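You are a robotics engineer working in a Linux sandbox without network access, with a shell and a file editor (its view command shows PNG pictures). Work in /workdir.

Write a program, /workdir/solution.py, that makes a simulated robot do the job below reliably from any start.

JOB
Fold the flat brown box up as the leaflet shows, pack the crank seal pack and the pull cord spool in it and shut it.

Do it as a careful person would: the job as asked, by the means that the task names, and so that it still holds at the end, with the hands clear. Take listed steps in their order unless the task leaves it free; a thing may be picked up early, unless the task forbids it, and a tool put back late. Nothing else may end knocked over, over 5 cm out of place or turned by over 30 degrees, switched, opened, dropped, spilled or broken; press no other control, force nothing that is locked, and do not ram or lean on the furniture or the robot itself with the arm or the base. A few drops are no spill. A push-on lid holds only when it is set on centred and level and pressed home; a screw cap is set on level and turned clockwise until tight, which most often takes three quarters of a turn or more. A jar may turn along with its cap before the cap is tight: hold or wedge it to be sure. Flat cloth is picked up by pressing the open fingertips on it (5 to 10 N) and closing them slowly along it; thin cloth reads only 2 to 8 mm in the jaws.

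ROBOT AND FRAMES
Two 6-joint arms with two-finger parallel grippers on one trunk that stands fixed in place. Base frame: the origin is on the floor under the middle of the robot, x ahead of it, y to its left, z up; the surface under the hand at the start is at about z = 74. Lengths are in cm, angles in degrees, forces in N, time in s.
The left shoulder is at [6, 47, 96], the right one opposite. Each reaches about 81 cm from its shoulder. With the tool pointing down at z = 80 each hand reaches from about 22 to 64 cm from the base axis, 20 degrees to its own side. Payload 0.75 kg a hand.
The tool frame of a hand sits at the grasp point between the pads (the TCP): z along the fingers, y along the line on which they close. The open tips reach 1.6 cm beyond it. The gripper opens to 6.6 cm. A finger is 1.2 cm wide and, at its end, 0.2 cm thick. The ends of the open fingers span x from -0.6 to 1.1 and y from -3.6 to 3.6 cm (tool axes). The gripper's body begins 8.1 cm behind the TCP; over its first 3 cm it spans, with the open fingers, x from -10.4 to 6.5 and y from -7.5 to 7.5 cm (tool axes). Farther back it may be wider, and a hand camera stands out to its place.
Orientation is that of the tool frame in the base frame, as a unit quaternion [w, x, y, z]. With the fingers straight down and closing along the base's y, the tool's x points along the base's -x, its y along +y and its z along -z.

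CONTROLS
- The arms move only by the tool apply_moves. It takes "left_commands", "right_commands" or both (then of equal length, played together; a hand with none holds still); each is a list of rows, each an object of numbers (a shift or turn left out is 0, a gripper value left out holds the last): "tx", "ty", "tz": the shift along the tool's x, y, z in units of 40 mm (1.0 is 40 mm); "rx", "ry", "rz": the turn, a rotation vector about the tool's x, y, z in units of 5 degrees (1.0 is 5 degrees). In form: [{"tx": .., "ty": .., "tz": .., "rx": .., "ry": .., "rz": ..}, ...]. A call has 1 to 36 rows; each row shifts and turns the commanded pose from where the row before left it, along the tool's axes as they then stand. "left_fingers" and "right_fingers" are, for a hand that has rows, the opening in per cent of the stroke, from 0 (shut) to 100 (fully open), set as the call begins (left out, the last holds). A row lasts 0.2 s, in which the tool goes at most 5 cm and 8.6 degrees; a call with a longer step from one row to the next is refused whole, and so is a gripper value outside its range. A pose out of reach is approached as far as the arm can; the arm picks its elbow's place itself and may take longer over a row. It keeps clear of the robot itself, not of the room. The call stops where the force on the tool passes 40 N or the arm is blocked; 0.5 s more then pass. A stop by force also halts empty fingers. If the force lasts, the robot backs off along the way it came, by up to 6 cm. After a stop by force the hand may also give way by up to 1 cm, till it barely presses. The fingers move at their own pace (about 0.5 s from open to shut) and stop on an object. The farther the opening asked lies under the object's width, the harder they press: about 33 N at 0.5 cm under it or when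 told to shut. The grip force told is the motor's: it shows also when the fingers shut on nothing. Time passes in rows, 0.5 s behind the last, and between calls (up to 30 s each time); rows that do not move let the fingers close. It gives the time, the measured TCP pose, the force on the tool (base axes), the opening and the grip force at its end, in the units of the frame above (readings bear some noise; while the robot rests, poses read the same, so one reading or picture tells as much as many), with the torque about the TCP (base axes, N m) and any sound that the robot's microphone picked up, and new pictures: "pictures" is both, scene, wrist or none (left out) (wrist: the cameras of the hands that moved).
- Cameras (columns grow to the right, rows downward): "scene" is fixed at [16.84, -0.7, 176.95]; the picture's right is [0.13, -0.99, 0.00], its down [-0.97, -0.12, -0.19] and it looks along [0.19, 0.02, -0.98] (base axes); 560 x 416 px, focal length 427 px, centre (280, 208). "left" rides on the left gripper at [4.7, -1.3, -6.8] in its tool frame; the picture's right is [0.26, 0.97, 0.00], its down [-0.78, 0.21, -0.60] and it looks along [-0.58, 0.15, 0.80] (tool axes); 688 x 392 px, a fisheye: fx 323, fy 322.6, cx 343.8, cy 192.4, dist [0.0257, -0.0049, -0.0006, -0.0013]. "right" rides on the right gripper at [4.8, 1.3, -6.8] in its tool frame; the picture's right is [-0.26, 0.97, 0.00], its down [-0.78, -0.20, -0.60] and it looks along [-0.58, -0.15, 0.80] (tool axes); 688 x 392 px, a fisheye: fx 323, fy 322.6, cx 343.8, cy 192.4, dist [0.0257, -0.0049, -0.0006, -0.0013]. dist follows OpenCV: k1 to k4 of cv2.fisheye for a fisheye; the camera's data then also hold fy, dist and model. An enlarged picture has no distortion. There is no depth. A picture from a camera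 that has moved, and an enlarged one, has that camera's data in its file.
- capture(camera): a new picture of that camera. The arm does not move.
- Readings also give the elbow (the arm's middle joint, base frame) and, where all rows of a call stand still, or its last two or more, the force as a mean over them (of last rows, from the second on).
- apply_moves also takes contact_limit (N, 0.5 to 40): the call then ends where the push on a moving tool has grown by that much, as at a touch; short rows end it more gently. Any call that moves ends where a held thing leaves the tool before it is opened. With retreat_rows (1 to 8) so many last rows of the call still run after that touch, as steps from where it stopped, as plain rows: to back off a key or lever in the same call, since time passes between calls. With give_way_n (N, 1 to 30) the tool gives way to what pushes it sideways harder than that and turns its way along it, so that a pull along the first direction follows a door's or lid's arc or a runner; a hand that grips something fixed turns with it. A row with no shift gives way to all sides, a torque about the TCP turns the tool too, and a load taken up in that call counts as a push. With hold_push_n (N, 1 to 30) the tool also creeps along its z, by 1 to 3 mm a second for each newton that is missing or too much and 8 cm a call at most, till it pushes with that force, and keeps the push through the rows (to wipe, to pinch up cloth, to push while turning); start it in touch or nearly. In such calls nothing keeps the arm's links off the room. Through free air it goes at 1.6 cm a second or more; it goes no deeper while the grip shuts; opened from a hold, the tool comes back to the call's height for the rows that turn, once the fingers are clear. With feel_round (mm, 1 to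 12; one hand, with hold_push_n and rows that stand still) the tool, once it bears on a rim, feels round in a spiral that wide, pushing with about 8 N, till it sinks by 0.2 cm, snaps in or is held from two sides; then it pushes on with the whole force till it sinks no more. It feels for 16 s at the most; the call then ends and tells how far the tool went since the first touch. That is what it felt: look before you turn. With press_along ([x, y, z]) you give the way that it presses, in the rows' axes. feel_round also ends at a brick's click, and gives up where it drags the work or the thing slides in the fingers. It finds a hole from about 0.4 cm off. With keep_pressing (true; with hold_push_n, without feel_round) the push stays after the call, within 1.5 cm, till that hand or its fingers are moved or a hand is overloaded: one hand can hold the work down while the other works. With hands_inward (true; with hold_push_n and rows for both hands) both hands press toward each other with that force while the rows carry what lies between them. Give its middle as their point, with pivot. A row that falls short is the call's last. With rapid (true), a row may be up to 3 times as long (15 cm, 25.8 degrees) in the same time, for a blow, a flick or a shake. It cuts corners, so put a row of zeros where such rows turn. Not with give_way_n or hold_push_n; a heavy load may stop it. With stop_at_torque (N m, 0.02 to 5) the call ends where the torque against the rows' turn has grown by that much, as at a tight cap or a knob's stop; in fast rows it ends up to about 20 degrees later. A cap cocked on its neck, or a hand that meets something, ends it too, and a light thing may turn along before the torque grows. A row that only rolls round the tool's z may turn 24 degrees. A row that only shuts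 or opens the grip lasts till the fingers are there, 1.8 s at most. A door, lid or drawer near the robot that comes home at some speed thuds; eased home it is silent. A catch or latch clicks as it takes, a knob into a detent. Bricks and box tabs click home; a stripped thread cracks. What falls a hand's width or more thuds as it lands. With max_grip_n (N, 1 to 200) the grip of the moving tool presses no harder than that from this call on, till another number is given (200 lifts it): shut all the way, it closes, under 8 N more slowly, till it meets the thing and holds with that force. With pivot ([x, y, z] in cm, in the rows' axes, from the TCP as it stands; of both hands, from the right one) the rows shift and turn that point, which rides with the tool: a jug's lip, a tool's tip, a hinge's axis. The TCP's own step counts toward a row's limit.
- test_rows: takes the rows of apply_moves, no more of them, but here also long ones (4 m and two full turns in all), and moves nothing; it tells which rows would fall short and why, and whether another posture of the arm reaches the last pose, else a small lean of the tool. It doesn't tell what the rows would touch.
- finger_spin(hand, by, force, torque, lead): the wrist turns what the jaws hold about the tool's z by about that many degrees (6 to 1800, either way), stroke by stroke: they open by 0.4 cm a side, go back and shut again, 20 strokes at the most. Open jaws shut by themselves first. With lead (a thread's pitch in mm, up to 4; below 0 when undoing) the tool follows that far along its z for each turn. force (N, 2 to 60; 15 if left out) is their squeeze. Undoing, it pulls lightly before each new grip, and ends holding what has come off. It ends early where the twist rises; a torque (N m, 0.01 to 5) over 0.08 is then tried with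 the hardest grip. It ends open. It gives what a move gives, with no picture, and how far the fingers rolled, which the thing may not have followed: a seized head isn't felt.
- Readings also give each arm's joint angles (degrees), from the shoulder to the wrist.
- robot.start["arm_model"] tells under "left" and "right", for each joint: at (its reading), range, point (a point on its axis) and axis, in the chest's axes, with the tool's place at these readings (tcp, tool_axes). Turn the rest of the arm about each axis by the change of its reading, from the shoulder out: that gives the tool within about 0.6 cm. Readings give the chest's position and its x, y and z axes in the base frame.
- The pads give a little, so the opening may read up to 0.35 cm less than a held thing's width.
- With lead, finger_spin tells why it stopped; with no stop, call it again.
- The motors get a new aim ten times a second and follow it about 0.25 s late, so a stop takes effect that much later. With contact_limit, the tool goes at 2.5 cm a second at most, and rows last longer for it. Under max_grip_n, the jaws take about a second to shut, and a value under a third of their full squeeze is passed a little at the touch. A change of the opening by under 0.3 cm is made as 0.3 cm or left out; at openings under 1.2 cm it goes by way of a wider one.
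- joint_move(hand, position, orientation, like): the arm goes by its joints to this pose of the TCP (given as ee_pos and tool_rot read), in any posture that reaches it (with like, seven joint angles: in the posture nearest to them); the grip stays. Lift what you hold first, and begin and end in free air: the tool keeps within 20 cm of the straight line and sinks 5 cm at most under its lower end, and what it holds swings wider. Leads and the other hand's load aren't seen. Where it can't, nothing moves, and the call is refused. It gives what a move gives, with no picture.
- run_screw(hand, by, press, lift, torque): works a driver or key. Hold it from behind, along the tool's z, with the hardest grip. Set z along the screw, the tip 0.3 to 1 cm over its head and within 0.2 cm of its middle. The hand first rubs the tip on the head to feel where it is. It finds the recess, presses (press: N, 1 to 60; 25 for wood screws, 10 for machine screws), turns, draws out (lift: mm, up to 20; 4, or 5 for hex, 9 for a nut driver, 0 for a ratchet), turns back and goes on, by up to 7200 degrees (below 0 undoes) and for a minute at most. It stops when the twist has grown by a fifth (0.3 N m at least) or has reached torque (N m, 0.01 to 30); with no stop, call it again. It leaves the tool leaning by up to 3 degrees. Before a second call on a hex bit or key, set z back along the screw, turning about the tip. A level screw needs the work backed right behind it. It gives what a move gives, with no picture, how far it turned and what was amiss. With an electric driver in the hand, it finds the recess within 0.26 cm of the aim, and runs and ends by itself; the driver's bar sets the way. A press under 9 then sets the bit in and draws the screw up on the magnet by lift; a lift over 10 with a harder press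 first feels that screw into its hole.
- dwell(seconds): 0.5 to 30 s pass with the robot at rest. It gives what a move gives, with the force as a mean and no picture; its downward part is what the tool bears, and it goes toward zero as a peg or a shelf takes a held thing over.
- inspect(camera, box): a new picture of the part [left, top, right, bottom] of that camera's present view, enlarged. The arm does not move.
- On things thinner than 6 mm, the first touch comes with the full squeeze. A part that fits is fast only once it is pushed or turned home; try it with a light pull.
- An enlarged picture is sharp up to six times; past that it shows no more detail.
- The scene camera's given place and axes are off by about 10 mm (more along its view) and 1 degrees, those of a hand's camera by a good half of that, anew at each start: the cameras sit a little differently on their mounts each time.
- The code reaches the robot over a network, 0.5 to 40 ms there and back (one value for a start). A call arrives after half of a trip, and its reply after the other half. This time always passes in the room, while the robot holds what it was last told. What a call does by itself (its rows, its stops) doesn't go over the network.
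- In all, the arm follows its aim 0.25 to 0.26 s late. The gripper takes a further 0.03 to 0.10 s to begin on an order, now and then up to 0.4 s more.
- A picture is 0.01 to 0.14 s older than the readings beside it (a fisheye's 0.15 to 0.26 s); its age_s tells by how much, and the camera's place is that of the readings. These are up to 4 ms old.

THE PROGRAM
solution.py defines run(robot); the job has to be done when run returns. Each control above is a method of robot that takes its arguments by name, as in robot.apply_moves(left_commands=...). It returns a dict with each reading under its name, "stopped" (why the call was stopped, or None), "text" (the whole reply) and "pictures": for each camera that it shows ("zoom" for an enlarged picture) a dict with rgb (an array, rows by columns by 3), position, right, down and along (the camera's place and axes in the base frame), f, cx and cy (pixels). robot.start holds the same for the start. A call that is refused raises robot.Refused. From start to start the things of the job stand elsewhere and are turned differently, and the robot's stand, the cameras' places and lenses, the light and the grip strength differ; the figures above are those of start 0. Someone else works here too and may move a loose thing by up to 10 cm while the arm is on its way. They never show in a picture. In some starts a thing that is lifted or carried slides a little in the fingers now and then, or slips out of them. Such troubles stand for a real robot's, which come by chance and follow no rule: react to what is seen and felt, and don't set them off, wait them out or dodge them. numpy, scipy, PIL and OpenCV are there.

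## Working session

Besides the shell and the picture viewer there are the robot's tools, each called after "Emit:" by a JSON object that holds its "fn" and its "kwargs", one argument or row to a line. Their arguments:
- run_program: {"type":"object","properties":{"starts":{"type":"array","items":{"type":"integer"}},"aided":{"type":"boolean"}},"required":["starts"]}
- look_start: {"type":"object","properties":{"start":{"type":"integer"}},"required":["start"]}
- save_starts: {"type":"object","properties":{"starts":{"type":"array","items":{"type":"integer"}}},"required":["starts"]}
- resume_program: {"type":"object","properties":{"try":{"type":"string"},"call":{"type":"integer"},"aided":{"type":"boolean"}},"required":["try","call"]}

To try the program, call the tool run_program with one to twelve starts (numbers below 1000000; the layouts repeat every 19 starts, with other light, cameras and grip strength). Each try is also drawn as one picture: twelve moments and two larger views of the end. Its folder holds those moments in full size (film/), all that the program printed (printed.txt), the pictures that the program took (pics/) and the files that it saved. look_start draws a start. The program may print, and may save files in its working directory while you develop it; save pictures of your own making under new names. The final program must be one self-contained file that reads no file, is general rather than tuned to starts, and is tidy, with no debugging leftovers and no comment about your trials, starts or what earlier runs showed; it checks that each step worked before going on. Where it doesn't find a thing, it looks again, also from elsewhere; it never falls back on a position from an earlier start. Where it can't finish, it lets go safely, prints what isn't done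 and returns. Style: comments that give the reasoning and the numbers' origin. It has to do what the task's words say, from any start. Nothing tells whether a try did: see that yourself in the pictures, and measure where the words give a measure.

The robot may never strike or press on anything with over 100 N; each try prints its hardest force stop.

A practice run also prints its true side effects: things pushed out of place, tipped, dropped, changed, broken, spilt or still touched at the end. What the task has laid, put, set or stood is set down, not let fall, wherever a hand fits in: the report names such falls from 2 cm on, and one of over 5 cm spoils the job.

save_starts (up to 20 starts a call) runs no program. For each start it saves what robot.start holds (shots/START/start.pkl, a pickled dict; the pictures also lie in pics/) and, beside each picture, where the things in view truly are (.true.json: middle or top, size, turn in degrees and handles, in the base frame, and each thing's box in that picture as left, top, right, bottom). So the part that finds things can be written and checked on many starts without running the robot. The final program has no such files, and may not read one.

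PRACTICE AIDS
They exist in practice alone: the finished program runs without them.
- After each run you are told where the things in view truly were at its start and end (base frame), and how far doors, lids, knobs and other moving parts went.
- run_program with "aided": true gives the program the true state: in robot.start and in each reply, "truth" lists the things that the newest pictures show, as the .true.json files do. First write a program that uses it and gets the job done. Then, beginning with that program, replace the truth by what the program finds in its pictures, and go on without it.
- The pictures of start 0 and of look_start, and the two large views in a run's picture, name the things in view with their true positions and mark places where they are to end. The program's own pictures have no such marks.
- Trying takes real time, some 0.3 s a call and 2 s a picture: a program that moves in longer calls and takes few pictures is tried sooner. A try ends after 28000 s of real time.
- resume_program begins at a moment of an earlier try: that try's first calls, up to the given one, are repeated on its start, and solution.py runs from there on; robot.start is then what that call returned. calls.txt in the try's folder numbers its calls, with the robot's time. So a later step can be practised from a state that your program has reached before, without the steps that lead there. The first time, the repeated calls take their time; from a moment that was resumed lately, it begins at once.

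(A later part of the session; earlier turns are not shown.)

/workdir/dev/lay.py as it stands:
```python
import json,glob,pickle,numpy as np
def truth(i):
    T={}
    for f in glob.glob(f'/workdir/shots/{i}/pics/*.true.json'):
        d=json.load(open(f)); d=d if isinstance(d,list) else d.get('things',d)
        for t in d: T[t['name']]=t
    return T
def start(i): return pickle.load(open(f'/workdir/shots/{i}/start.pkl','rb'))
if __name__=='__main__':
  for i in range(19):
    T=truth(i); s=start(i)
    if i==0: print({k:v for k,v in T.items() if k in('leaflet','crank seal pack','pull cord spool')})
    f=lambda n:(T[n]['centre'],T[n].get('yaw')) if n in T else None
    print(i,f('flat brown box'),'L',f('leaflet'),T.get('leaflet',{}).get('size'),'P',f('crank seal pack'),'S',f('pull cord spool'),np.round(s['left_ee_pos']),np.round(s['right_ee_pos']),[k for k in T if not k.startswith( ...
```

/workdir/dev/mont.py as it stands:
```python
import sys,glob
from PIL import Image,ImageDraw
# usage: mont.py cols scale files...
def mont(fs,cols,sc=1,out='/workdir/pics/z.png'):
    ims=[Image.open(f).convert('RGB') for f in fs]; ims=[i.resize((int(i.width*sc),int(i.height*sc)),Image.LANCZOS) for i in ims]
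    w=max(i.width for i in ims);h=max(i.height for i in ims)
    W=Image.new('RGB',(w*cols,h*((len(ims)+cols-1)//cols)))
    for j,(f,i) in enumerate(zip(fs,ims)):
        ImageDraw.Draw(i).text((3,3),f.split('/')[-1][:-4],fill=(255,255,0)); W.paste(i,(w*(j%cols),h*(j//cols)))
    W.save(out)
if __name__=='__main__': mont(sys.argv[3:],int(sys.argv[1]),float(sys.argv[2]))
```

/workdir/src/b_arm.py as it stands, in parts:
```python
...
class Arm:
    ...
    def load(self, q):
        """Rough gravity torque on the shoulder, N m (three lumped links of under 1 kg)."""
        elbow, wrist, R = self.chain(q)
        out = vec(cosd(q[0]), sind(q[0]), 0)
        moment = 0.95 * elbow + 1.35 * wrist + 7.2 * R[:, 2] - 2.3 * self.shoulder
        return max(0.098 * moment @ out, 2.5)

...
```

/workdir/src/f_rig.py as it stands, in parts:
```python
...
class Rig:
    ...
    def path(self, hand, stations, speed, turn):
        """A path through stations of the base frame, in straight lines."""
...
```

```bash
cd /workdir && (python3 dev/t11.py 0 1 2 3 4 5 6 7 8 9 > /tmp/plan_a.txt 2>&1 &) ; (python3 dev/t11.py 10 11 12 13 14 15 16 17 18 > /tmp/plan_b.txt 2>&1 &) ; cat dev/dry.py dev/last.sh; cat solution.py | head -60; ls runs/048_start1 | head -20; tail -30 runs/048_start1/log.txt
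```

```text
"""dry run of solution.py: the arms follow perfectly, no pictures"""
import sys,runpy,builtins,os,numpy as np
sys.path.insert(0,'/workdir/src')
os.makedirs('/tmp/dry',exist_ok=True); os.chdir('/tmp/dry')
import dev,f_rig
from f_rig import *
class RB:
    start={'time_s':0,'text':'','stopped':None}; _n=0
    def apply_moves(s,**k): s._n+=1; s.k=k; return {'time_s':0,'text':'','stopped':None}
    k={}
    def dwell(s,**k): return {'time_s':0,'text':'','stopped':None}
def take(self,reply):
    self.reply=reply
    for h,a in self.arms.items():
        a.q=a.goal.copy(); a.read_pose=a.fk(a.q)
        if h+'_fingers' in self.robot.k: a.opening=self.robot.k[h+'_fingers']*.066
Rig.take=take; Arm.learn_lag=lambda *a:None
def tracer(rig,paths):
    from f_rig import arm_balls
    n=len(next(iter(paths.values()))); worst=(99,);pl=99
    for i in range(n):
        B={h:arm_balls(a,paths[h][i][0] if h in paths else a.goal,a.opening) for h,a in rig.arms.items()}
        worst=min(worst,(ball_gap(B['left'],B['right']),)); pl=min(pl,*[plate_gap(b) for b in B.values()])
    if worst[0]<1.5 or pl<.5 or '-v' in sys.argv: print('#',rig.robot._n,n,'hands %.1f plate %.1f'%(worst[0],pl),{h:(rig.tip(h).round(1).tolist(),rig.arms[h].q.round().astype(int).tolist()) for h in paths})
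builtins.trace=tracer
for n in 'snap tr save settruth look truth'.split(): setattr(builtins,n,lambda *a,**k:None)
builtins.log=print; builtins.DRY=True
runpy.run_path('/workdir/solution.py')['run'](RB())
print('dry ok')
d=$(ls -d /workdir/runs/* | tail -1); grep -B${1:-1} "TRUTH\|SAVED\|LOOK\|stopped" $d/log.txt | grep -v "^--" | sed "s/'//g; s/front /f/g; s/back /b/g; s/, 74.[12]//; s/[+-][fb]ear: 8[89].[0-9],\? \?//g" | sed "s/[+-][fb]ear: \(8[789]\|90\).[0-9],\? \?//g; s/[+-]side: \(8[89]\|90\).[0-9],\? \?//g; s/fwall: \(89\|90\).[0-9],\? \?//" | sed "s/inner wall: 9[0-9].[0-9],\? \?//; s/wall top: 8[0-9].[0-9],\? \?//" | cut -c1-${2:-220}; f=$(ls $d/pics 2>/dev/null | grep png | tail -1); [ -n "$f" ] && cp $d/pics/$f /workdir/pics/z.png
import sys
sys.path.insert(0,'/workdir/dev')
from ops0 import *
def run(robot):
    rig=load(robot,'046_start1/w2')
    wing2(rig,-1,12,-1); wing2(rig,1,15,-1)
    letgo(rig); hold(rig,'right',(0,-1.5),(0,25,90),22,6.6)
    flap(rig,top=105)
    go(rig,left=at(rig,(0,36,22),(0,-30,0)))
    letgo(rig); save(rig,'open'); shut(rig); save(rig,'e')
calls.txt
dyn.jsonl
e.pkl
film
film.png
half.pkl
log.txt
open.pkl
pics
pressed.pkl
printed.txt
solution.py
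#41 t638.7 L[-0.    5.65  5.81] e[-0.12 -0.05  0.02] F[-2  3  4] o6.6 R[-0.   -7.91 11.34] e[ 0.03 -0.01 -0.09] F[-4 -5  2] o0.0
TRUTH (28, np.float64(56.6)) ([36.7, 1.5, 74.1], 1.0, 0) {'lid flap': 56.0, 'back wall': 90.4, 'lid': 63.5, '+back ear': 90.1, 'wall top': 83.4, '-back ear': 90.1, 'front wall': 89.6, 'inner wall': 95.9, '+lid wing': 94.4, '-lid wing': 94.8, '-front ear': 89.6, '+side': 89.8}
#42 t639.8 L[-0.    5.65  5.81] e[-0.14 -0.03 -0.05] F[-3  3  4] o6.6 R[-0.   -7.35 10.49] e[ 0.06 -0.09 -0.06] F[-4 -5  3] o0.0
TRUTH (28, 75) ([36.7, 1.5, 74.1], 1.0, 0) {'lid flap': 64.9, 'back wall': 90.4, 'wall top': 83.4, 'lid': 63.9, '+back ear': 90.0, '-back ear': 90.0, 'front wall': 89.6, 'inner wall': 95.9, '-front ear': 89.6, '+lid wing': 94.4, '-lid wing': 94.8, '+side': 89.8}
#43 t640.8 L[-0.    5.65  5.81] e[-0.12 -0.05 -0.03] F[-4  5  4] o6.6 R[-0.   -6.71  9.95] e[ 0.08 -0.04  0.09] F[-5 -6  2] o0.0
TRUTH (28, 90) ([36.7, 1.5, 74.1], 1.0, 0) {'lid flap': 79.7, 'back wall': 90.4, 'wall top': 83.4, 'lid': 63.9, '+back ear': 90.0, '-back ear': 90.0, 'inner wall': 95.9, 'front wall': 89.6, '-front ear': 89.6, '+lid wing': 94.4, '-lid wing': 94.8, '+side': 89.8}
#44 t641.9 L[-0.    5.65  5.71] e[-0.08  0.04 -0.14] F[-3  5  4] o6.6 R[-0.   -5.85  9.31] e[ 0.31 -0.11  0.11] F[ -4 -10   4] o0.0
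TRUTH (27, 108) ([36.8, 1.5, 74.2], 1.0, 0) {'lid flap': 91.3, 'back wall': 85.8, 'wall top': 83.4, 'lid': 72.6, '+back ear': 89.4, '-back ear': 89.3, 'inner wall': 95.9, 'front wall': 89.6, '-front ear': 89.6, '+lid wing': 94.4, '-lid wing': 94.7, '+side': 89.8}
#45 t642.8 L[-0.    5.65  5.35] e[-0.03  0.02  0.06] F[-4  5  8] o6.6 R[-0.   -6.05  8.36] e[0.27 0.01 0.2 ] F[ 0 -4  4] o0.0
TRUTH (23, 108) ([36.8, 1.5, 74.2], 1.0, 0) {'lid flap': 97.5, 'back wall': 86.0, 'wall top': 83.4, 'lid': 73.9, '+back ear': 89.4, 'inner wall': 95.9, 'front wall': 89.6, '-back ear': 89.3, '-front ear': 89.6, '+lid wing': 94.1, '-lid wing': 94.5, '+side': 89.8}
#46 t643.8 L[-0.    5.65  5.01] e[-0.02  0.17 -0.12] F[-3  5  6] o6.6 R[-0.   -6.19  7.4 ] e[0.29 0.01 0.08] F[ 2 -2  3] o0.0
TRUTH (19, 108) ([36.8, 1.6, 74.3], 1.0, 1) {'lid flap': 94.4, 'wall top': 83.4, 'back wall': 86.8, 'inner wall': 95.9, 'front wall': 89.5, 'lid': 79.9, '+back ear': 89.4, '-back ear': 89.4, '-front ear': 89.6, '+lid wing': 93.6, '-lid wing': 93.8, '+side': 89.8}
#47 t644.7 L[-0.    5.65  4.77] e[-0.03  0.18 -0.08] F[-4  5  7] o6.6 R[-0.   -6.47  6.69] e[0.25 0.12 0.18] F[1 0 2] o0.0
TRUTH (16, 104) ([36.8, 1.7, 74.1], 1.0, 0) {'lid flap': 94.2, 'wall top': 83.4, 'back wall': 86.9, 'inner wall': 95.9, 'front wall': 89.5, '+back ear': 89.4, 'lid': 81.0, '-back ear': 89.4, '-front ear': 89.6, '+lid wing': 93.6, '-lid wing': 93.7, '+side': 89.8}
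#48 t646.5 R[ -0. -12.   9.] e[0.21 0.04 0.06] F[ 5  3 -4] o0.0
TRUTH away ([36.8, 1.7, 74.1], 0.0, 0) {'back wall': 86.9, '+back ear': 89.4, 'lid': 81.0, '-back ear': 89.4, 'wall top': 83.4, 'lid flap': 94.2, 'front wall': 89.5, 'inner wall': 95.9, '+lid wing': 93.6, '-lid wing': 93.7, '-front ear': 89.6, '+side': 89.8}
#49 t647.6 L[-0.    5.65  4.14] e[-0.26  0.35 -0.62] F[ 2 -3  6] o6.6
TRUTH 8 ([36.5, 2.0, 74.1], 1.0, 0) {'back wall': 88.0, '+back ear': 89.5, 'lid': 94.7, '-back ear': 89.8, 'wall top': 83.4, 'front wall': 89.6, 'inner wall': 95.9, '+lid wing': 93.5, '-lid wing': 93.5, 'lid flap': 85.1, '+side': 89.8, '-side': 89.7}
#50 t648.7 L[-0.    5.65  3.54] e[-0.23  0.33 -0.06] F[-3  4 16] o6.6
TRUTH 0 ([36.6, 2.0, 74.1], 0.0, 0) {'back wall': 88.0, '+back ear': 89.5, 'lid': 94.6, '-back ear': 89.8, 'wall top': 83.4, 'front wall': 89.6, 'inner wall': 95.9, '+lid wing': 93.5, '-lid wing': 93.5, 'lid flap': 85.2, '+side': 89.8, '-side': 89.7}
#51 t651.3 R[-0.  -5.5  7. ] e[ 0.1  -0.09  0.04] F[1 1 2] o0.0
#52 t654.6 R[-0.  -5.5  6.1] e[-0.1  -0.18 -0.05] F[-1 -1 14] o0.0
TRUTH pressed ([36.6, 1.9, 74.1], 0.0, 0) {'back wall': 88.0, 'wall top': 85.6, 'inner wall': 93.9, 'front wall': 90.4, 'lid flap': 85.0, '+back ear': 89.5, 'lid': 94.7, '-back ear': 89.7, '-front ear': 90.1, '+lid wing': 93.5, '-lid wing': 93.5, '+side': 89.8}
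SAVED pressed at call 52
#53 t657.8 L[-0.   12.3  13.45] e[0.15 0.02 0.29] F[ 6 -4 -2] o6.6
TRUTH left off ([36.6, 1.5, 74.2], 0.0, 0) {'wall top': 87.7, 'inner wall': 92.7, 'front wall': 89.5, 'lid flap': 83.9, '-front ear': 89.6, 'lid': 94.7, '-lid wing': 93.5, '-side': 89.7, '+lid wing': 93.4, '+side': 89.8, 'back wall': 88.0, '+back ear': 89.5}
#54 t660.3 R[-0.  -5.5 12. ] e[ 0.01 -0.09 -0.07] F[-1  0 -4] o0.0
TRUTH off ([36.6, 1.5, 74.1], 0.0, 0) {'wall top': 87.7, 'lid': 94.7, 'inner wall': 92.7, 'front wall': 89.6, 'lid flap': 83.9, '-front ear': 89.6, 'back wall': 88.0, '+back ear': 89.5, '-lid wing': 93.5, '-back ear': 89.5, '+lid wing': 93.4, '-side': 89.7}
TRUTH  ([36.6, 1.5, 74.1], 0.0, 0) {'wall top': 87.7, 'lid': 94.7, 'inner wall': 92.7, 'front wall': 89.6, 'lid flap': 83.9, '+front ear': 89.6, '-front ear': 89.6, 'back wall': 88.0, '+back ear': 89.5, '-back ear': 89.5, '+lid wing': 93.4, '-lid wing': 93.5}
SAVED e at call 56
```

```bash
cd /workdir && ls old old/src5; ls runs/007_start1 runs/007_start1/pics | head -60; cat dev/c1.py | head -60; python3 - <<'E'
import pickle,sys
sys.path.insert(0,'dev'); import lay
s=lay.start(1); print(s.keys()); print(s['text'][:1500]); print({k:(v if k!='rgb' else v.shape) for k,v in s['pictures']['left'].items()})
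E
```

```text
old:
src5

old/src5:
__pycache__
a_math.py
b_arm.py
c_cam.py
d_card.py
dev.py
e_find.py
e_room.py
e_scene.py
f_rig.py
runs/007_start1:
cal.pkl
calls.txt
film
film.png
log.txt
ov
pics
printed.txt
solution.py

runs/007_start1/pics:
000_left.json
000_left.png
000_right.json
000_right.png
000_scene.json
000_scene.png
002_left.json
002_left.png
003_right.json
003_right.png
006_left.json
006_left.png
007_right.json
007_right.png
009_left.json
009_left.png
010_right.json
010_right.png
013_left.json
013_left.png
014_right.json
014_right.png
016_left.json
016_left.png
017_right.json
017_right.png
import sys; sys.path[:0]=['/workdir/dev','/workdir/src']
from lay import *; from f_rig import *
for i in range(19):
    T=truth(i); s=start(i); out=[]
    for c in ('scene','left','right'):
        P=Picture(s['pictures'][c]); w=P.warmth; L=P.light; og=(P.rgb[...,0]-P.rgb[...,1])/(L+30)
        tb=(w<-.05)&(L>110); m=np.median(w[tb]); Lt=np.median(L[tb])
        cd=(w>.11)&(L>200); wh=(np.abs(w)<.09)&(L>1.4*Lt)
        out.append('%s t %.2f[%.2f %.2f] L%3d deep %.2f or %.2f card %.2f/%.2f wh %.2f/%.1f'%(c[0],m,*np.percentile(w[tb],(3,90)),Lt,np.sort(w.ravel())[40],np.sort(og.ravel())[-30],np.median(w[cd]),np.median(og[cd]),np.median(w[wh]) if wh.any() else 0,np.median(L[wh])/Lt if wh.any() else 0))
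    print(i,' | '.join(out).replace('0.','.'))
dict_keys(['stopped', 'text', 'time_s', 'left_ee_pos', 'left_tool_rot', 'left_contact_force', 'left_wrist_torque', 'left_opening', 'left_finger_force', 'left_joint angles', 'left_elbow', 'right_ee_pos', 'right_tool_rot', 'right_contact_force', 'right_wrist_torque', 'right_opening', 'right_finger_force', 'right_joint angles', 'right_elbow', 'chest position', 'chest axes', 'pictures', 'arm_model'])
time_s: 0.0
left_ee_pos: [28.49, 5.68, 106.93]
left_tool_rot: [-0.004, 0.0, 1.0, 0.006]
left_contact_force: [0.6, 0.4, 0.1]
left_wrist_torque: [0.04, 0.02, 0.04]
left_opening: 6.59
left_finger_force: 0.1
left_joint angles: [61.4, 24.8, 0.0, 53.4, 0.0, 102.6, 61.4]
left_elbow: [14.59, 31.21, 120.7]
right_ee_pos: [34.65, -23.41, 107.25]
right_tool_rot: [-0.004, 0.0, 1.0, -0.002]
right_contact_force: [-0.4, -0.1, -0.5]
right_wrist_torque: [0.01, 0.0, 0.03]
right_opening: 6.59
right_finger_force: 0.0
right_joint angles: [39.4, 2.7, 0.0, 84.3, 0.1, 93.6, 39.4]
right_elbow: [11.69, -42.29, 125.7]
chest position: [-0.0, 0.01, 96.01]
chest axes: [[1.0, 0.0, 0.0], [0.0, 1.0, 0.0], [0.0, 0.0, 1.0]]
{'position': array([ 23.76,   4.39, 113.73]), 'right': array([-0.2558,  0.9667,  0.0126]), 'down': array([0.7794, 0.1986, 0.5942]), 'along': array([ 0.5718,  0.1618, -0.8042]), 'f': 323.0, 'cx': 343.8, 'cy': 192.4, 'fy': 322.6, 'dist': array([ 0.0257, -0.0049, -0.0006, -0.0013]), 'model': 'fisheye', 'age_s': 0.185, 'rgb': (392, 688, 3)}
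```

```bash
cd /workdir && cat runs/007_start1/solution.py; cat runs/007_start1/log.txt | cut -c1-250; cat runs/010_start4/solution.py | head -70; cat runs/018_start1/solution.py
```

```text
import sys
sys.path.insert(0,'/workdir/src')
import dev
from f_rig import *
def run(robot):
    rig=Rig(robot); sc=rig.scene; rig.scenecam={k:v for k,v in robot.start['pictures']['scene'].items() if k!='rgb'}
    v=View('scene',robot.start['pictures']['scene']); s,x=find_blank([(v.picture,v.picture.pose)]); sc.state[PLACE]=x; log(s,x)
    for h in HANDS: log(sc.learn_mount(View(h,robot.start['pictures'][h],rig.arms[h])))
    log(sc.update([v],(12,7,4,2.5)),sc.place)
    prior=(sc.state.copy(),sc.cov.copy()); allv=[]
    cx=float(np.clip(sc.place[0],32,40)); cy=sc.place[1]+5
    # dx, dy (outward), z, lean toward +x, lean inward, roll
    for k,(dx,dy,z,lx,ly,ro) in enumerate([(-4,16,92,0,0,-60),(-2,13,86,25,35,-75),(0,13,85,-15,15,-10),(-2,14,84,20,0,-130),(-4,13,83,35,20,-30)]):
        P={}
        for h,a in rig.arms.items():
            s=a.side; R=rot((-s*ly,-lx,0))@rot_z(s*ro)@DOWN
            q=a.motor_angles((vec(cx+dx,cy+s*dy,z),R)); log(h,q)
            if q is not None: P[h]=a.sweep(a.goal,q)
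        rig.play(P,free=True)
        vs=rig.views(*P); t=time.time(); ok=sc.update(vs,(40,30,20,12,7,4,2.5) if k<2 else (20,12,7,4,2.5)); allv+=vs
        log(ok,sc.place,sum(sc.fitting.values()),sum(sc.due.values()),time.time()-t,'\n',sc.state[:13],sc.state[13:26],[v.slack for v in vs])
        for v in vs: overlay(sc,v,f'{k}{v.camera}')
    first=sc.state.copy(); sc.state,sc.cov=prior; sc.update(allv,(4,2.5),(first,))
    log(sc.place,'\n',sc.state[:13],sc.state[13:26],'\n',np.sqrt(np.diag(sc.cov)),'\n',np.array([v.slack for v in allv]),[a.lag for a in rig.arms.values()])
    save(rig,'cal')
0.7695592641830444 [31.5 12.5  3. ]
True
True
True [31.37 12.44  1.85]
left [-31.66 -11.88 131.05   0.    60.83  28.34]
right [65.57 38.76 58.33  0.   82.91  5.57]
#2 t3.1 L[-2.89 21.46 16.4 ] e[ 0.09 -0.03 -0.1 ] F[ 4 -3  0] o6.6 R[ -3.94 -11.23  16.4 ] e[-0.2  -0.04  0.03] F[-4 -9 -1] o6.6
True [31.78 11.81  1.8 ] 277 545 0.301149845123291 
 [-1.86  0.12 -0.33  3.12 -0.29 -1.31  0.18 -0.02 -0.49 -0.06  0.04 -0.   -0.  ] [ 1.85  0.65 -0.92 -2.85 -0.55 -2.76  0.03  0.01  0.04 -0.06 -0.06  0.27  0.  ] [array([-0.01, -0.01,  0.  ,  0.02, -0.02, -0.  ]), array([ 0.  ,  0.02,  0.  , -0.02, -0
left [ -16.96   -7.78  157.8  -108.8    24.67  156.65]
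right [ 66.42  28.75  99.9  -42.27  13.83  36.75]
#5 t6.9 L[-0.62 18.09 10.57] e[-0.19 -0.4   0.33] F[ 0 -1  2] o6.6 R[-1.4  -6.75 10.57] e[ 0.26 -0.09 -0.13] F[ 2  6 -3] o6.6
True [32.25 11.69  2.01] 207 389 0.4341697692871094 
 [-1.81  0.59 -0.79  3.45 -0.4  -1.48  0.17  0.01 -0.52  0.15  0.05  0.07  0.03] [ 1.21  0.78 -0.99 -2.69 -0.57 -3.66  0.03  0.03  0.03  0.06 -0.12  0.3  -0.04] [array([-0.04,  0.05,  0.08,  0.01, -0.13, -0.21]), array([-0.  , -0.03, -0.03,  0.02, -0
left [-18.4   10.3  123.72 -26.33  58.05   5.55]
right [54.91 48.88 55.49 24.5  73.43 43.84]
#8 t11.2 L[-0.41 18.45  9.59] e[ 0.04 -0.15  0.03] F[-6  3  0] o6.6 R[-1.3  -6.88  9.59] e[ 0.11  0.08 -0.23] F[-7 -9  0] o6.6
True [32.4  11.46  1.53] 246 429 0.2954564094543457 
 [-1.75  1.06 -1.42  3.3  -0.22 -0.73  0.16  0.06 -0.52  0.44  0.13  0.16  0.  ] [ 0.86  0.54 -0.55 -2.55 -0.76 -3.58  0.03  0.05  0.03  0.12 -0.16  0.32 -0.03] [array([-0.04,  0.1 , -0.01, -0.48,  0.17, -0.24]), array([ 0.07,  0.03,  0.  , -0.06,  0
left [-40.44  -3.78 145.7   27.47  26.91  62.3 ]
right [ 70.34  43.77  66.93 -18.52  65.01 -46.84]
#11 t15.9 L[-1.07 20.33  8.59] e[0.16 0.02 0.06] F[ 4 -5 -3] o6.6 R[-1.83 -8.28  8.59] e[ 0.03 -0.09 -0.05] F[ 5 11 -2] o6.6
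True [32.21 11.52  1.66] 182 471 0.381697416305542 
 [-1.49  0.76 -0.91  3.02 -0.07 -0.59  0.14 -0.02 -0.49  0.29  0.08  0.12  0.02] [ 0.99  0.58 -0.6  -2.38 -0.59 -3.5   0.04  0.05  0.04  0.09 -0.36  0.3  -0.02] [array([-0.06,  0.18, -0.08, -0.04,  0.09,  0.5 ]), array([ 0.01, -0.  , -0.06,  0.17,  0
left [ -41.8    -3.94  163.54  151.62   20.78 -165.65]
right [ 75.54  35.84  92.01 -52.56  35.76  91.67]
#14 t20.2 L[-3.04 18.67  7.52] e[ 0.06 -0.28  0.3 ] F[ 3 -2 -1] o6.6 R[-3.77 -6.61  7.51] e[ 0.16 -0.26 -0.1 ] F[ 2  8 -4] o6.6
True [32.19 11.59  1.66] 232 360 0.38611674308776855 
 [-1.17  0.63 -0.78  2.71  0.05  0.24  0.12 -0.03 -0.51 -0.06 -0.    0.03 -0.03] [ 1.04  0.72 -0.8  -2.37 -0.45 -3.57  0.02  0.07  0.03  0.17 -0.37  0.32 -0.03] [array([ 0.08,  0.11,  0.03,  0.76, -0.35, -0.16]), array([ 0.01, -0.02,  0.05, -0.45, -0
[32.15 11.56  1.72] 
 [-1.2   0.62 -0.76  2.64  0.08  0.27  0.15 -0.02 -0.49 -0.04 -0.08  0.02 -0.04] [ 1.05  0.65 -0.68 -2.37 -0.48 -3.61  0.02  0.07  0.03  0.17 -0.38  0.32 -0.03] 
 [0.19 0.34 0.33 0.15 0.1  0.29 0.03 0.04 0.04 0.11 0.12 0.21 0.06 0.17 0.23 0.33 0.13 0.17 0.32 0.03 0.04 0.05 0.12 0.12 0.22 0.05 0.37 0.2  0.27 0.25 0.29 0.25 0.15 0.13 0.15 0.14 0.18 0.18 0.12 0.15 0.17 0.15 0.16
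 0.15 0.16 0.19 0.18 0.17 0.2 ] 
 [[ 0.14 -0.2   0.07 -0.05 -0.55  0.4 ]
 [-0.03  0.05  0.04 -0.03 -0.05  0.02]
 [-0.09 -0.1  -0.01  0.03  0.2  -0.58]
 [-0.05 -0.02  0.   -0.01 -0.07  0.24]
 [-0.07  0.02 -0.07 -0.42  0.05 -0.16]
 [ 0.07  0.05  0.01 -0.01 -0.04 -0.05]
 [-0.04  0.1  -0.01 -0.21  0.03  0.71]
 [ 0.02  0.02 -0.05  0.17  0.22 -0.39]
 [ 0.05  0.1   0.05  0.72 -0.3  -0.17]
 [ 0.01 -0.01  0.04 -0.41 -0.15  0.04]] [array([[ 0.26,  0.25,  0.65,  0.27,  0.14,  0.36],
       [-0.16, -0.17, -0.5 , -0.48, -0.17, -0.2 ]]), array([[ 0.13,  0.24,  0.52, -0.26,  0.51,  0.37],
       [-0.1 , -0.05, -0.56, -0.5 , -0.  ,  0.03]])]
SAVED cal at call 16
import sys
sys.path.insert(0,'/workdir/src')
import dev
from f_rig import *
def run(robot):
    rig=Rig(robot); rng=np.random.default_rng(1)
    for a in rig.arms.values(): a.lag[:]=0
    for k in range(22):
        P={}
        for h,a in rig.arms.items():
            s=a.side
            while True:
                x,y,z,lx,ly,ro=rng.uniform((25,15,87,-15,-15,-90),(40,26,93,35,50,60))
                q=a.motor_angles((vec(x,s*y,z),rot((-s*ly,-lx,0))@rot_z(s*ro)@DOWN))
                if q is not None and q[4]>20 and abs(q[3])<90 and abs(q[5])<150: break
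            P[h]=a.sweep(a.goal,q)
        rig.play(P,wait=1)
        d={h:rng.choice([-1,1],6)*vec(1.5,3,2.5,3,3,3) for h in HANDS}
        for s in (1,-1):
            rig.play({h:[a.goal+s*d[h]*f for f in (.25,.5,.75,1)] for h,a in rig.arms.items()},wait=1)
import sys
sys.path.insert(0,'/workdir/src')
import dev
from f_rig import *
def run(robot):
    rig=load(robot,'007_start1/cal'); L,R=rig.arms['left'],rig.arms['right']
    al,ar=(0,-10,0),(0,10,0)
    pl,pr=vec(0,20,.3),vec(0,-4,.3)
    go(rig,left=at(rig,(0,22,12),al),right=at(rig,(0,-8,12),ar),fingers={'left':0,'right':0})
    rig.move(2,left=[at(rig,pl+(0,0,1.5),al)],right=[at(rig,pr+(0,0,1.5),ar)],free=True)
    F=(0,0,-8)
    rig.move(.5,left=[at(rig,pl,al),at(rig,pl,al,F=F)],right=[at(rig,pr,ar),at(rig,pr,ar,F=F)]); tr(rig)
    for d in (1,2,3,4,5):
        rig.move(.5,left=[at(rig,pl+(d,-.4*d,0),al,F=F)],right=[at(rig,pr+(d,-.4*d,0),ar,F=F)]); tr(rig)
    rig.move(1,left=[at(rig,pl+(5,-2,3),al)],right=[at(rig,pr+(5,-2,3),ar)]); 
    snap(rig,'end'); settruth(rig)
    save(rig,'e')
```

View /workdir/start0/pics/000_scene.png

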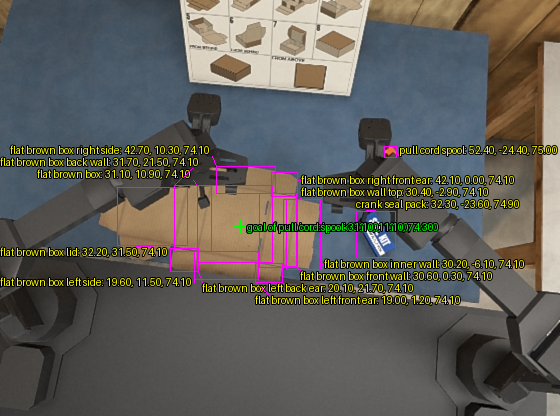

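```bash
sleep 100; cat /tmp/plan_a.txt /tmp/plan_b.txt; cd /workdir; python3 - <<'E'
import pickle,numpy as np
np.set_printoptions(precision=1,suppress=True)
L=pickle.load(open('dev/layouts0.pkl','rb'))
for i,l in L.items(): print(i,l['place'],l['leaflet'],[v for v in l['things'].values()])
E
```

```text
== 0 [31.1 10.9 -3. ] cost [3.85, 3.85] t 21.7 dead: []
   
   ->[38.0, 4.0, -30.0] lifasi:R2/0.1 foupfasi:R2/0.0 linesi:L0/0.1 foupnesi:L0/0.1 foinfafrea:R0/0.0 
   ->[36.5, 4.0, 7.5] foinnefrea:R0/0.0 foinfabaea:L1/0.0 foinnebaea:L1/0.1 lifrwaed:R0/0.0 stfrwaup:R0/0.0 rofrwaovea:R0/0.0 lilied:L0/0.0 stbawaup:L0/0.0 tuupfawi:L0/0.0 foinfawi:L0/0.1 
   ->[35.0, 0.0, -7.5] tuupnewi:L0/0.0 foinnewi:L0/0.0 foinlifl:L0/0.0 crsepa:R0/0.0 pucosp:R2/0.0 shli:L0/0.0 
== 1 [32.  11.5  2. ] cost [4.39, 4.5] t 19.3 dead: []
   
   ->[32.0, 11.5, 2.0] lifasi:L0/0.2 foupfasi:L0/0.2 
   ->[39.5, 8.0, 22.5] linesi:R2/0.0 foupnesi:R1/0.0 
   ->[33.5, 12.0, 7.5] foinfafrea:L2/0.7 foinnefrea:R0/0.2 foinfabaea:L1/0.0 foinnebaea:L0/inf lifrwaed:R0/0.0 stfrwaup:R0/0.0 
   ->[33.5, 0.0, -7.5] rofrwaovea:R0/0.0 lilied:L0/0.0 stbawaup:L0/0.0 tuupfawi:L4/0.1 foinfawi:L0/0.0 tuupnewi:L0/0.1 foinnewi:L0/0.0 foinlifl:L0/0.0 crsepa:R0/0.0 pucosp:R2/0.0 shli:L0/0.0 
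== 2 [44.1 25.6 21. ] cost [13.92, 13.45] t 19.5 dead: []
   
   ->[38.0, 20.0, -22.5] linesi:L1/0.7 foupnesi:L3/0.8 
   ->[36.5, 18.0, 22.5] lifasi:L1/0.3 foupfasi:L1/0.3 foinfafrea:L2/0.0 
   ->[35.0, 10.0, 7.5] foinnefrea:R0/1.3! 
   ->[36.5, 22.0, -7.5] foinfabaea:L1/0.0 foinnebaea:L1/0.0 lifrwaed:R0/0.0 
   ->[39.5, 20.0, -7.5] stfrwaup:R0/0.4 
   ->[32.0, 12.0, -7.5] rofrwaovea:R0/0.6 lilied:L1/0.0 stbawaup:L1/0.0 tuupfawi:L7/0.2 foinfawi:L3/0.1 
   ->[41.0, -14.0, -30.0] tuupnewi:L0/0.0 foinnewi:L0/0.0 foinlifl:L8/0.2 crsepa:R0/0.0 pucosp:R0/0.0 
   ->[42.5, 6.0, 15.0] shli:L0/0.1 
== 3 [30.8  4.  22. ] cost [2.77, 3.15] t 18.2 dead: []
   
   ->[30.8, 4.0, 22.0] lifasi:L0/0.0 foupfasi:L0/0.0 
   ->[39.5, 4.0, 22.5] linesi:R2/0.0 foupnesi:R1/0.0 
   ->[35.0, 2.0, -7.5] foinfafrea:R0/0.1 foinnefrea:R0/0.4 foinfabaea:L1/0.0 foinnebaea:L1/0.0 lifrwaed:R0/0.0 stfrwaup:R0/0.0 rofrwaovea:R0/0.0 lilied:L0/0.0 stbawaup:L0/0.0 tuupfawi:L4/0.2 foinfawi:L0/0.0 tuupnewi:L0/0.0 foinnewi:L0/0.0 foinlifl:L0/0.0 crsepa:R2/0.0 pucosp:R2/0.2 shli:L0/0.0 
== 4 [33.   7.2  9. ] cost [4.62, 5.28] t 17.6 dead: []
   
   ->[33.0, 7.2, 9.0] lifasi:L0/0.2 foupfasi:L0/0.2 
   ->[41.0, 2.0, 15.0] linesi:R2/0.0 foupnesi:R1/0.0 
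   ->[32.0, 2.0, 0.0] foinfafrea:R0/0.0 foinnefrea:R0/inf foinfabaea:L1/0.0 foinnebaea:L0/inf 
   ->[36.5, 4.0, 7.5] lifrwaed:R0/0.0 stfrwaup:R0/0.0 rofrwaovea:R0/0.0 lilied:L0/0.0 stbawaup:L0/0.0 tuupfawi:L4/0.1 foinfawi:L0/0.1 
   ->[35.0, 0.0, -7.5] tuupnewi:L0/0.0 foinnewi:L0/0.0 foinlifl:L0/0.0 crsepa:R0/0.0 pucosp:R2/0.0 shli:L0/0.0 
== 5 [37.3 10.1 -1. ] cost [3.54, 4.02] t 20.3 dead: []
   
   ->[37.3, 10.1, -1.0] lifasi:L0/0.1 foupfasi:L0/0.1 
   ->[39.5, 4.0, -37.5] linesi:L1/0.1 foupnesi:L3/0.1 foinfafrea:R0/0.0 foinnefrea:R1/0.2 
   ->[38.0, 8.0, -7.5] foinfabaea:L1/0.0 foinnebaea:L1/0.0 lifrwaed:R0/0.0 stfrwaup:R0/0.0 
   ->[35.0, 0.0, -7.5] rofrwaovea:R0/0.0 lilied:L0/0.0 stbawaup:L0/0.0 tuupfawi:L4/0.1 foinfawi:L0/0.0 tuupnewi:L0/0.0 foinnewi:L0/0.0 foinlifl:L0/0.0 crsepa:R0/0.0 pucosp:R2/0.0 shli:L0/0.0 
== 6 [ 28.7   2.8 -16. ] cost [6.62, 8.94] t 13.8 dead: []
   
   ->[32.0, 8.0, 15.0] lifasi:L0/0.0 foupfasi:L0/0.0 
   ->[38.0, 12.0, 22.5] linesi:R2/0.3 foupnesi:R1/0.3 
   ->[33.5, 0.0, 0.0] foinfafrea:R0/0.0 foinnefrea:R0/0.4 foinfabaea:L1/0.0 foinnebaea:L1/0.4 lifrwaed:R0/0.0 stfrwaup:R0/0.0 rofrwaovea:R0/0.0 lilied:L0/0.0 stbawaup:L0/0.1 
   ->[41.0, 0.0, 22.5] tuupfawi:L4/0.5 foinfawi:L0/0.1 
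   ->[35.0, -4.0, -7.5] tuupnewi:L0/0.0 foinnewi:L0/0.0 foinlifl:L0/0.0 crsepa:R0/0.0 pucosp:R0/0.0 shli:L0/0.0 
== 7 [39.4 12.2 11. ] cost [4.2, 4.16] t 17.8 dead: []
   
   ->[39.4, 12.2, 11.0] linesi:R2/0.4 foupnesi:R8/0.3 lifasi:L0/0.0 foupfasi:L0/0.0 
   ->[36.5, 18.0, 15.0] foinfafrea:L2/0.1 
   ->[38.0, 10.0, 15.0] foinnefrea:R0/0.1 foinfabaea:L1/0.0 foinnebaea:L1/0.1 lifrwaed:R0/0.0 stfrwaup:R0/0.0 
   ->[35.0, 0.0, -7.5] rofrwaovea:R0/0.0 lilied:L0/0.0 stbawaup:L0/0.0 tuupfawi:L4/0.2 foinfawi:L0/0.0 tuupnewi:L0/0.0 foinnewi:L0/0.0 foinlifl:L0/0.0 crsepa:R0/0.0 pucosp:R2/0.0 shli:L0/0.0 
== 8 [ 28.1   8.7 -37. ] cost [5.03, 4.77] t 16.3 dead: []
   
   ->[42.5, 6.0, 7.5] linesi:R2/0.0 foupnesi:R1/0.0 
   ->[33.5, 12.0, 7.5] lifasi:L0/0.0 foupfasi:L0/0.0 foinfafrea:L2/0.7 foinnefrea:R0/0.2 foinfabaea:L1/0.0 foinnebaea:L0/inf lifrwaed:R0/0.0 stfrwaup:R0/0.0 
   ->[33.5, 0.0, -7.5] rofrwaovea:R0/0.0 lilied:L0/0.0 stbawaup:L0/0.0 tuupfawi:L4/0.2 foinfawi:L0/0.0 tuupnewi:L0/0.1 foinnewi:L0/0.0 foinlifl:L0/0.0 crsepa:R0/0.0 pucosp:R2/0.0 shli:L0/0.0 
== 9 [ 34.   -1.9 -17. ] cost [2.57, 2.84] t 16.0 dead: []
   
   ->[34.0, -1.9, -17.0] lifasi:R2/0.0 foupfasi:R2/0.0 
   ->[41.0, -4.0, -15.0] linesi:L0/0.0 foupnesi:L0/0.0 foinfafrea:R0/0.0 foinnefrea:R0/0.1 
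   ->[33.5, 0.0, -7.5] foinfabaea:L1/0.1 foinnebaea:L1/0.1 lifrwaed:R0/0.0 stfrwaup:R0/0.0 rofrwaovea:R0/0.0 lilied:L0/0.0 stbawaup:L0/0.0 tuupfawi:L4/0.1 foinfawi:L0/0.0 tuupnewi:L0/0.1 foinnewi:L0/0.0 foinlifl:L0/0.0 crsepa:R0/0.0 pucosp:R2/0.0 shli:L0/0.0 
== 10 [ 47.7   7.9 -23. ] cost [4.01, 4.01] t 20.3 dead: []
   
   ->[41.0, 4.0, -37.5] lifasi:R2/0.1 foupfasi:R2/0.0 linesi:L1/0.1 foupnesi:L3/0.1 foinfafrea:R0/0.2 
   ->[39.5, 6.0, -7.5] foinnefrea:R0/0.0 foinfabaea:L1/0.1 foinnebaea:L1/0.0 lifrwaed:R0/0.0 stfrwaup:R0/0.0 rofrwaovea:R0/0.2 lilied:L1/0.0 stbawaup:L1/0.0 
   ->[39.5, -4.0, 0.0] tuupfawi:L4/0.1 foinfawi:L0/0.0 tuupnewi:L0/0.0 foinnewi:L0/0.0 foinlifl:L4/0.1 crsepa:R0/0.0 pucosp:R2/0.0 shli:L0/0.0 
== 11 [35.   1.1 30. ] cost [2.73, 3.59] t 16.2 dead: []
   
   ->[35.0, 1.1, 30.0] lifasi:L0/0.0 foupfasi:L0/0.0 
   ->[39.5, 0.0, 22.5] linesi:R2/0.0 foupnesi:R1/0.0 
   ->[35.0, 2.0, -7.5] foinfafrea:R0/0.1 foinnefrea:R0/0.4 foinfabaea:L1/0.0 foinnebaea:L1/0.0 lifrwaed:R0/0.0 stfrwaup:R0/0.0 rofrwaovea:R0/0.0 lilied:L0/0.0 stbawaup:L0/0.0 tuupfawi:L4/0.1 foinfawi:L0/0.0 tuupnewi:L0/0.0 foinnewi:L0/0.0 foinlifl:L0/0.0 crsepa:R2/0.0 pucosp:R2/0.2 shli:L0/0.0 
== 12 [38.   4.9 31. ] cost [4.17, 4.17] t 18.0 dead: []
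   
   ->[38.0, 4.0, -30.0] lifasi:R2/0.1 foupfasi:R2/0.1 linesi:L0/0.1 foupnesi:L0/0.1 foinfafrea:R0/0.1 
   ->[33.5, 10.0, 0.0] foinnefrea:R0/0.4 foinfabaea:L1/0.0 foinnebaea:L1/0.4 lifrwaed:R0/0.0 stfrwaup:R0/0.0 
   ->[33.5, 0.0, -7.5] rofrwaovea:R0/0.0 lilied:L0/0.0 stbawaup:L0/0.0 tuupfawi:L4/0.1 foinfawi:L0/0.0 tuupnewi:L0/0.1 foinnewi:L0/0.0 foinlifl:L0/0.0 crsepa:R0/0.0 pucosp:R2/0.0 shli:L0/0.0 
== 13 [42.2  2.8 15. ] cost [3.98, 3.98] t 20.0 dead: []
   
   ->[42.2, 2.8, 15.0] lifasi:L8/0.4 foupfasi:L8/0.2 linesi:R2/0.0 foupnesi:R1/0.0 
   ->[36.5, 18.0, 22.5] foinfafrea:L2/0.0 
   ->[35.0, 10.0, 7.5] foinnefrea:R0/0.0 foinfabaea:L1/0.0 foinnebaea:L1/0.4 lifrwaed:R0/0.0 stfrwaup:R0/0.0 
   ->[35.0, 0.0, -7.5] rofrwaovea:R0/0.0 lilied:L0/0.0 stbawaup:L0/0.0 tuupfawi:L4/0.2 foinfawi:L0/0.0 tuupnewi:L0/0.0 foinnewi:L0/0.0 foinlifl:L0/0.0 crsepa:R0/0.0 pucosp:R2/0.0 shli:L0/0.0 
== 14 [26.8 15.3  3. ] cost [9.09, 9.59] t 17.7 dead: []
   
   ->[32.0, 16.0, 7.5] lifasi:L0/0.0 foupfasi:L0/0.0 
   ->[38.0, 22.0, 30.0] linesi:R10/0.5 
   ->[38.0, 0.0, 22.5] foupnesi:R1/1.4! 
   ->[32.0, -12.0, 0.0] foinfafrea:R0/0.0 foinnefrea:R0/inf foinfabaea:R5/0.5 foinnebaea:L0/inf lifrwaed:R0/0.0 stfrwaup:R0/0.0 rofrwaovea:R0/0.0 lilied:L0/0.0 stbawaup:L0/0.5 tuupfawi:L0/0.5 foinfawi:L0/0.5 
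   ->[32.0, -2.0, -15.0] tuupnewi:L0/0.0 foinnewi:L0/0.0 foinlifl:L0/0.0 crsepa:R0/0.0 pucosp:R0/0.0 shli:L0/0.1 
== 15 [42.8 15.9 21. ] cost [4.73, 4.74] t 19.8 dead: []
   
   ->[41.0, 8.0, 22.5] lifasi:L0/0.0 foupfasi:L0/0.0 linesi:R2/0.0 foupnesi:R1/0.1 
   ->[36.5, 18.0, 22.5] foinfafrea:L2/0.0 
   ->[38.0, 10.0, 15.0] foinnefrea:R0/0.1 foinfabaea:L1/0.0 foinnebaea:L1/0.1 lifrwaed:R0/0.0 stfrwaup:R0/0.0 
   ->[35.0, 0.0, -7.5] rofrwaovea:R0/0.0 lilied:L0/0.0 stbawaup:L0/0.0 tuupfawi:L4/0.2 foinfawi:L0/0.0 tuupnewi:L0/0.0 foinnewi:L0/0.0 foinlifl:L0/0.0 crsepa:R0/0.0 pucosp:R2/0.0 shli:L0/0.0 
== 16 [36.3  8.7 24. ] cost [4.45, 4.63] t 15.6 dead: []
   
   ->[36.3, 8.7, 24.0] lifasi:L0/0.2 foupfasi:L0/0.0 linesi:R10/0.5 foupnesi:R1/0.3 
   ->[36.5, 18.0, 22.5] foinfafrea:L2/0.0 
   ->[36.5, 6.0, 7.5] foinnefrea:R0/0.0 foinfabaea:L1/0.0 foinnebaea:L1/0.1 lifrwaed:R0/0.0 stfrwaup:R0/0.0 rofrwaovea:R0/0.1 lilied:L1/0.0 stbawaup:L1/0.0 tuupfawi:L4/0.4 foinfawi:L2/0.1 
   ->[35.0, 0.0, -7.5] tuupnewi:L0/0.0 foinnewi:L0/0.0 foinlifl:L0/0.0 crsepa:R0/0.0 pucosp:R2/0.0 shli:L0/0.0 
== 17 [37.  15.9 20. ] cost [4.8, 4.91] t 17.4 dead: []
   
   ->[37.0, 15.9, 20.0] lifasi:L1/0.1 foupfasi:L1/0.1 linesi:R10/0.6 foupnesi:R8/0.5 foinfafrea:L2/0.3 
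   ->[33.5, 12.0, 7.5] foinnefrea:R0/0.2 foinfabaea:L1/0.0 foinnebaea:L0/inf lifrwaed:R0/0.0 stfrwaup:R0/0.0 
   ->[36.5, 4.0, 0.0] rofrwaovea:R0/0.0 lilied:L0/0.0 stbawaup:L0/0.0 tuupfawi:L4/0.1 foinfawi:L0/0.0 
   ->[33.5, -2.0, -15.0] tuupnewi:L0/0.0 foinnewi:L0/0.0 foinlifl:L0/0.0 crsepa:R0/0.0 pucosp:R0/0.0 shli:L0/0.0 
== 18 [ 28.3  -0.2 -16. ] cost [4.2, 4.82] t 15.9 dead: []
   
   ->[28.3, -0.2, -16.0] lifasi:R2/0.3 foupfasi:R2/0.3 
   ->[41.0, 4.0, 7.5] linesi:R2/0.1 foupnesi:R1/0.1 
   ->[33.5, 0.0, 0.0] foinfafrea:R0/0.0 foinnefrea:R0/0.4 foinfabaea:L1/0.0 foinnebaea:L1/0.4 lifrwaed:R0/0.0 stfrwaup:R0/0.0 rofrwaovea:R0/0.0 lilied:L0/0.0 stbawaup:L0/0.1 tuupfawi:L4/0.2 foinfawi:L0/0.1 
   ->[35.0, -2.0, -7.5] tuupnewi:L0/0.0 foinnewi:L0/0.0 foinlifl:L0/0.0 crsepa:R0/0.0 pucosp:R0/0.0 shli:L0/0.0 
0 [31.1 10.9 -3. ] [66.8  7.   2.3] [array([  32.3,  -23.6, -144. ]), array([  52.4,  -24.4, -159. ])]
1 [32.  11.5  2. ] [ 62.5  21.3 -10.3] [array([ 30.2, -30.9,  -1. ]), array([ 34.4, -18.1, -73. ])]
2 [44.1 25.6 21. ] [61.  40.3  2.4] [array([28.1, -4.4, 32. ]), array([52.5, -3.3, 89. ])]
3 [30.8  4.  22. ] [58.2  2.8 -1.5] [array([ 26.7, -27.8, 113. ]), array([ 47.9, -21.7, 159. ])]
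4 [33.   7.2  9. ] [54.8  9.6  4. ] [array([ 44. , -25.8,  48. ]), array([ 31.3, -23.2,  32. ])]
5 [37.3 10.1 -1. ] [ 67.3  12.2 -13.4] [array([ 42.9, -27.1, 149. ]), array([ 41.2, -16.9, -87. ])]
6 [ 28.7   2.8 -16. ] [49.8 26.1  4.4] [array([ 52.1, -11.7,  59. ]), array([ 45.9, -24.3,  31. ])]
7 [39.4 12.2 11. ] [62.2 12.   3.8] [array([ 49.7, -25.6, -62. ]), array([ 38.9, -16.1, 154. ])]
8 [ 28.1   8.7 -37. ] [ 58.9  25.2 -14.2] [array([ 34.2, -18.2, -53. ]), array([ 47.6, -17.6, 134. ])]
9 [ 34.   -1.9 -17. ] [61.4  4.2 -8.8] [array([ 52. , -24.9,  -6. ]), array([ 25.4, -29.8, -65. ])]
10 [ 47.7   7.9 -23. ] [70.3 18.  -6.7] [array([ 43.1, -22.4, 102. ]), array([ 54.1, -19.8, 163. ])]
11 [35.   1.1 30. ] [56.8 -1.   3.7] [array([  30.7,  -30.8, -128. ]), array([  56.2,  -28.8, -178. ])]
12 [38.   4.9 31. ] [ 63.7  15.  -11.7] [array([ 41., -20., -10.]), array([ 46.1, -29.5, -60. ])]
13 [42.2  2.8 15. ] [ 65.   13.6 -13.1] [array([  49.2,  -23.1, -154. ]), array([ 30.8, -18.2, -35. ])]
14 [26.8 15.3  3. ] [52.8 30.4 15.2] [array([ 44.5, -11.4,  90. ]), array([ 51. ,   2.1, 105. ])]
15 [42.8 15.9 21. ] [61.6  6.3  1.6] [array([ 39.6, -17.5, -28. ]), array([ 53. , -13.1, 128. ])]
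16 [36.3  8.7 24. ] [54.9 13.   7. ] [array([ 26.2, -19.9,  95. ]), array([ 31.7, -31.3, -26. ])]
17 [37.  15.9 20. ] [57.8  7.1  1. ] [array([ 30.3, -18.8,  41. ]), array([ 44.1, -12.3, -17. ])]
18 [ 28.3  -0.2 -16. ] [54.3  6.5 -1.1] [array([ 28.8, -37.7,  62. ]), array([  48.5,  -20.9, -107. ])]
```

```bash
cd /workdir && python3 dev/mont.py 2 0.8 runs/007_start1/pics/002_left.png runs/007_start1/pics/003_right.png runs/007_start1/pics/013_left.png runs/007_start1/pics/017_right.png; cat runs/048_start1/calls.txt | head -5; cat runs/048_start1/printed.txt | head; python3 - <<'E'
import json
print(json.load(open('/workdir/shots/1/pics/000_scene.true.json')))
E
```

```text
1 3.1 s apply_moves
2 3.1 s capture
3 3.2 s capture
4 6.9 s apply_moves
5 6.9 s capture
{'time_s': 0.0, 'things': [{'name': 'flat brown box', 'centre': [32.0, 11.5, 74.1], 'size': [17.3, 15.3, 0.3], 'yaw': 2.0, 'tilt': 0, 'foot_top_z': [74.0, 74.3], 'box': [278, 209, 361, 270]}, {'name': 'crank seal pack', 'centre': [30.2, -30.9, 74.9], 'size': [10.0, 5.0, 1.8], 'yaw': -1.0, 'tilt': 0, 'foot_top_z': [74.0, 75.8], 'box': [326, 117, 362, 136]}, {'name': 'flat brown box inside', 'top': [32.0, 11.6, 74.3], 'size': [14.6, 11.6], 'yaw': 2.0}, {'name': 'pull cord spool', 'centre': [34.4, -18.1, 75.0], 'size': [5.2, 5.2, 2.0], 'yaw': -73.0, 'tilt': 0, 'foot_top_z': [74.0, 76.0], 'box': [315, 143, 335, 161]}, {'name': 'flat brown box front wall', 'centre': [32.4, 0.9, 74.1], 'moves': 'turns', 'axis': [-1.0, -0.03, 0.0], 'pivot': [32.3, 3.8, 74.1], 'now': -0.0, 'shut_open': [90.0, 0.0], 'box': [288, 192, 362, 217]}, {'name': 'flat brown box wall top', 'centre': [32.4, -2.3, 74.1], 'moves': 'turns', 'axis': [-1.0, -0.03, 0.0], 'pivot': [32.4, -2.0, 74.1], 'now': -0.0, 'shut_open': [90.0, 0.0], 'box': [292, 190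, 360, 199]}, {'name': 'flat brown box left front ear', 'centre': [20.8, 0.9, 74.1], 'handles': [[22.0, -1.4, 74.1]], 'moves': 'turns', 'axis': [-1.0, -0.03, 0.0], 'pivot': [20.6, 3.8, 74.1], 'now': -0.0, 'shut_open': [90.0, 0.0], 'box': [362, 200, 384, 220]}, {'name': 'flat brown box left side', 'centre': [20.5, 11.1, 74.1], 'moves': 'turns', 'axis': [-0.03, 1.0, 0.0], 'pivot': [23.4, 11.2, 74.1], 'now': -0.0, 'shut_open': [90.0, 0.0], 'box': [359, 218, 387, 273]}, {'name': 'flat brown box inner wall', 'centre': [32.5, -5.5, 74.1], 'handles': [[32.6, -7.6, 74.1]], 'moves': 'turns', 'axis': [-1.0, -0.03, 0.0], 'pivot': [32.5, -2.7, 74.1], 'now': -0.0, 'shut_open': [90.0, 0.0], 'box': [293, 175, 360, 197]}, {'name': 'flat brown box right front ear', 'centre': [43.9, 1.5, 74.1], 'handles': [[43.5, -0.7, 74.1]], 'moves': 'turns', 'axis': [-1.0, -0.03, 0.0], 'pivot': [43.9, 4.5, 74.1], 'now': -0.0, 'shut_open': [90.0, 0.0], 'box': [265, 190, 290, 209]}, {'name': 'flat brown box right side', 'centre': [43.6, 11.8, 74.1], 'moves': 'turns', 'axis': [0.03, -1.0, 0.0], 'pivot': [40.7, 11.7, 74.1], 'now': -0.0, 'shut_open': [90.0, 0.0], 'box': [252, 207, 288, 259]}, {'name': 'flat brown box back wall', 'centre': [31.7, 22.0, 74.1], 'moves': 'turns', 'axis': [1.0, 0.03, 0.0], 'pivot': [31.8, 19.1, 74.1], 'now': -0.0, 'shut_open': [90.0, 0.0], 'box': [274, 260, 359, 294]}, {'name': 'flat brown box left back ear', 'centre': [20.2, 21.4, 74.1], 'handles': [[21.3, 23.7, 74.1]], 'moves': 'turns', 'axis': [1.0, 0.03, 0.0], 'pivot': [20.2, 18.4, 74.1], 'now': 0.0, 'shut_open': [90.0, 0.0], 'box': [360, 269, 386, 296]}, {'name': 'flat brown box right back ear', 'centre': [43.3, 22.1, 74.1], 'handles': [[42.8, 24.3, 74.1]], 'moves': 'turns', 'axis': [1.0, 0.03, 0.0], 'pivot': [43.5, 19.1, 74.1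], 'now': 0.0, 'shut_open': [90.0, 0.0], 'box': [249, 255, 277, 282]}, {'name': 'flat brown box lid', 'centre': [31.4, 32.1, 74.1], 'moves': 'turns', 'axis': [1.0, 0.03, 0.0], 'pivot': [31.7, 24.9, 74.1], 'now': 0.0, 'shut_open': [90.0, 0.0], 'box': [263, 283, 356, 362]}, {'name': 'flat brown box left lid wing', 'centre': [21.0, 32.1, 74.1], 'handles': [[19.0, 33.5, 74.1]], 'moves': 'turns', 'axis': [-0.03, 1.0, 0.0], 'pivot': [23.2, 31.9, 74.1], 'now': 0.0, 'shut_open': [90.0, 0.0], 'box': [354, 296, 382, 359]}]}
```

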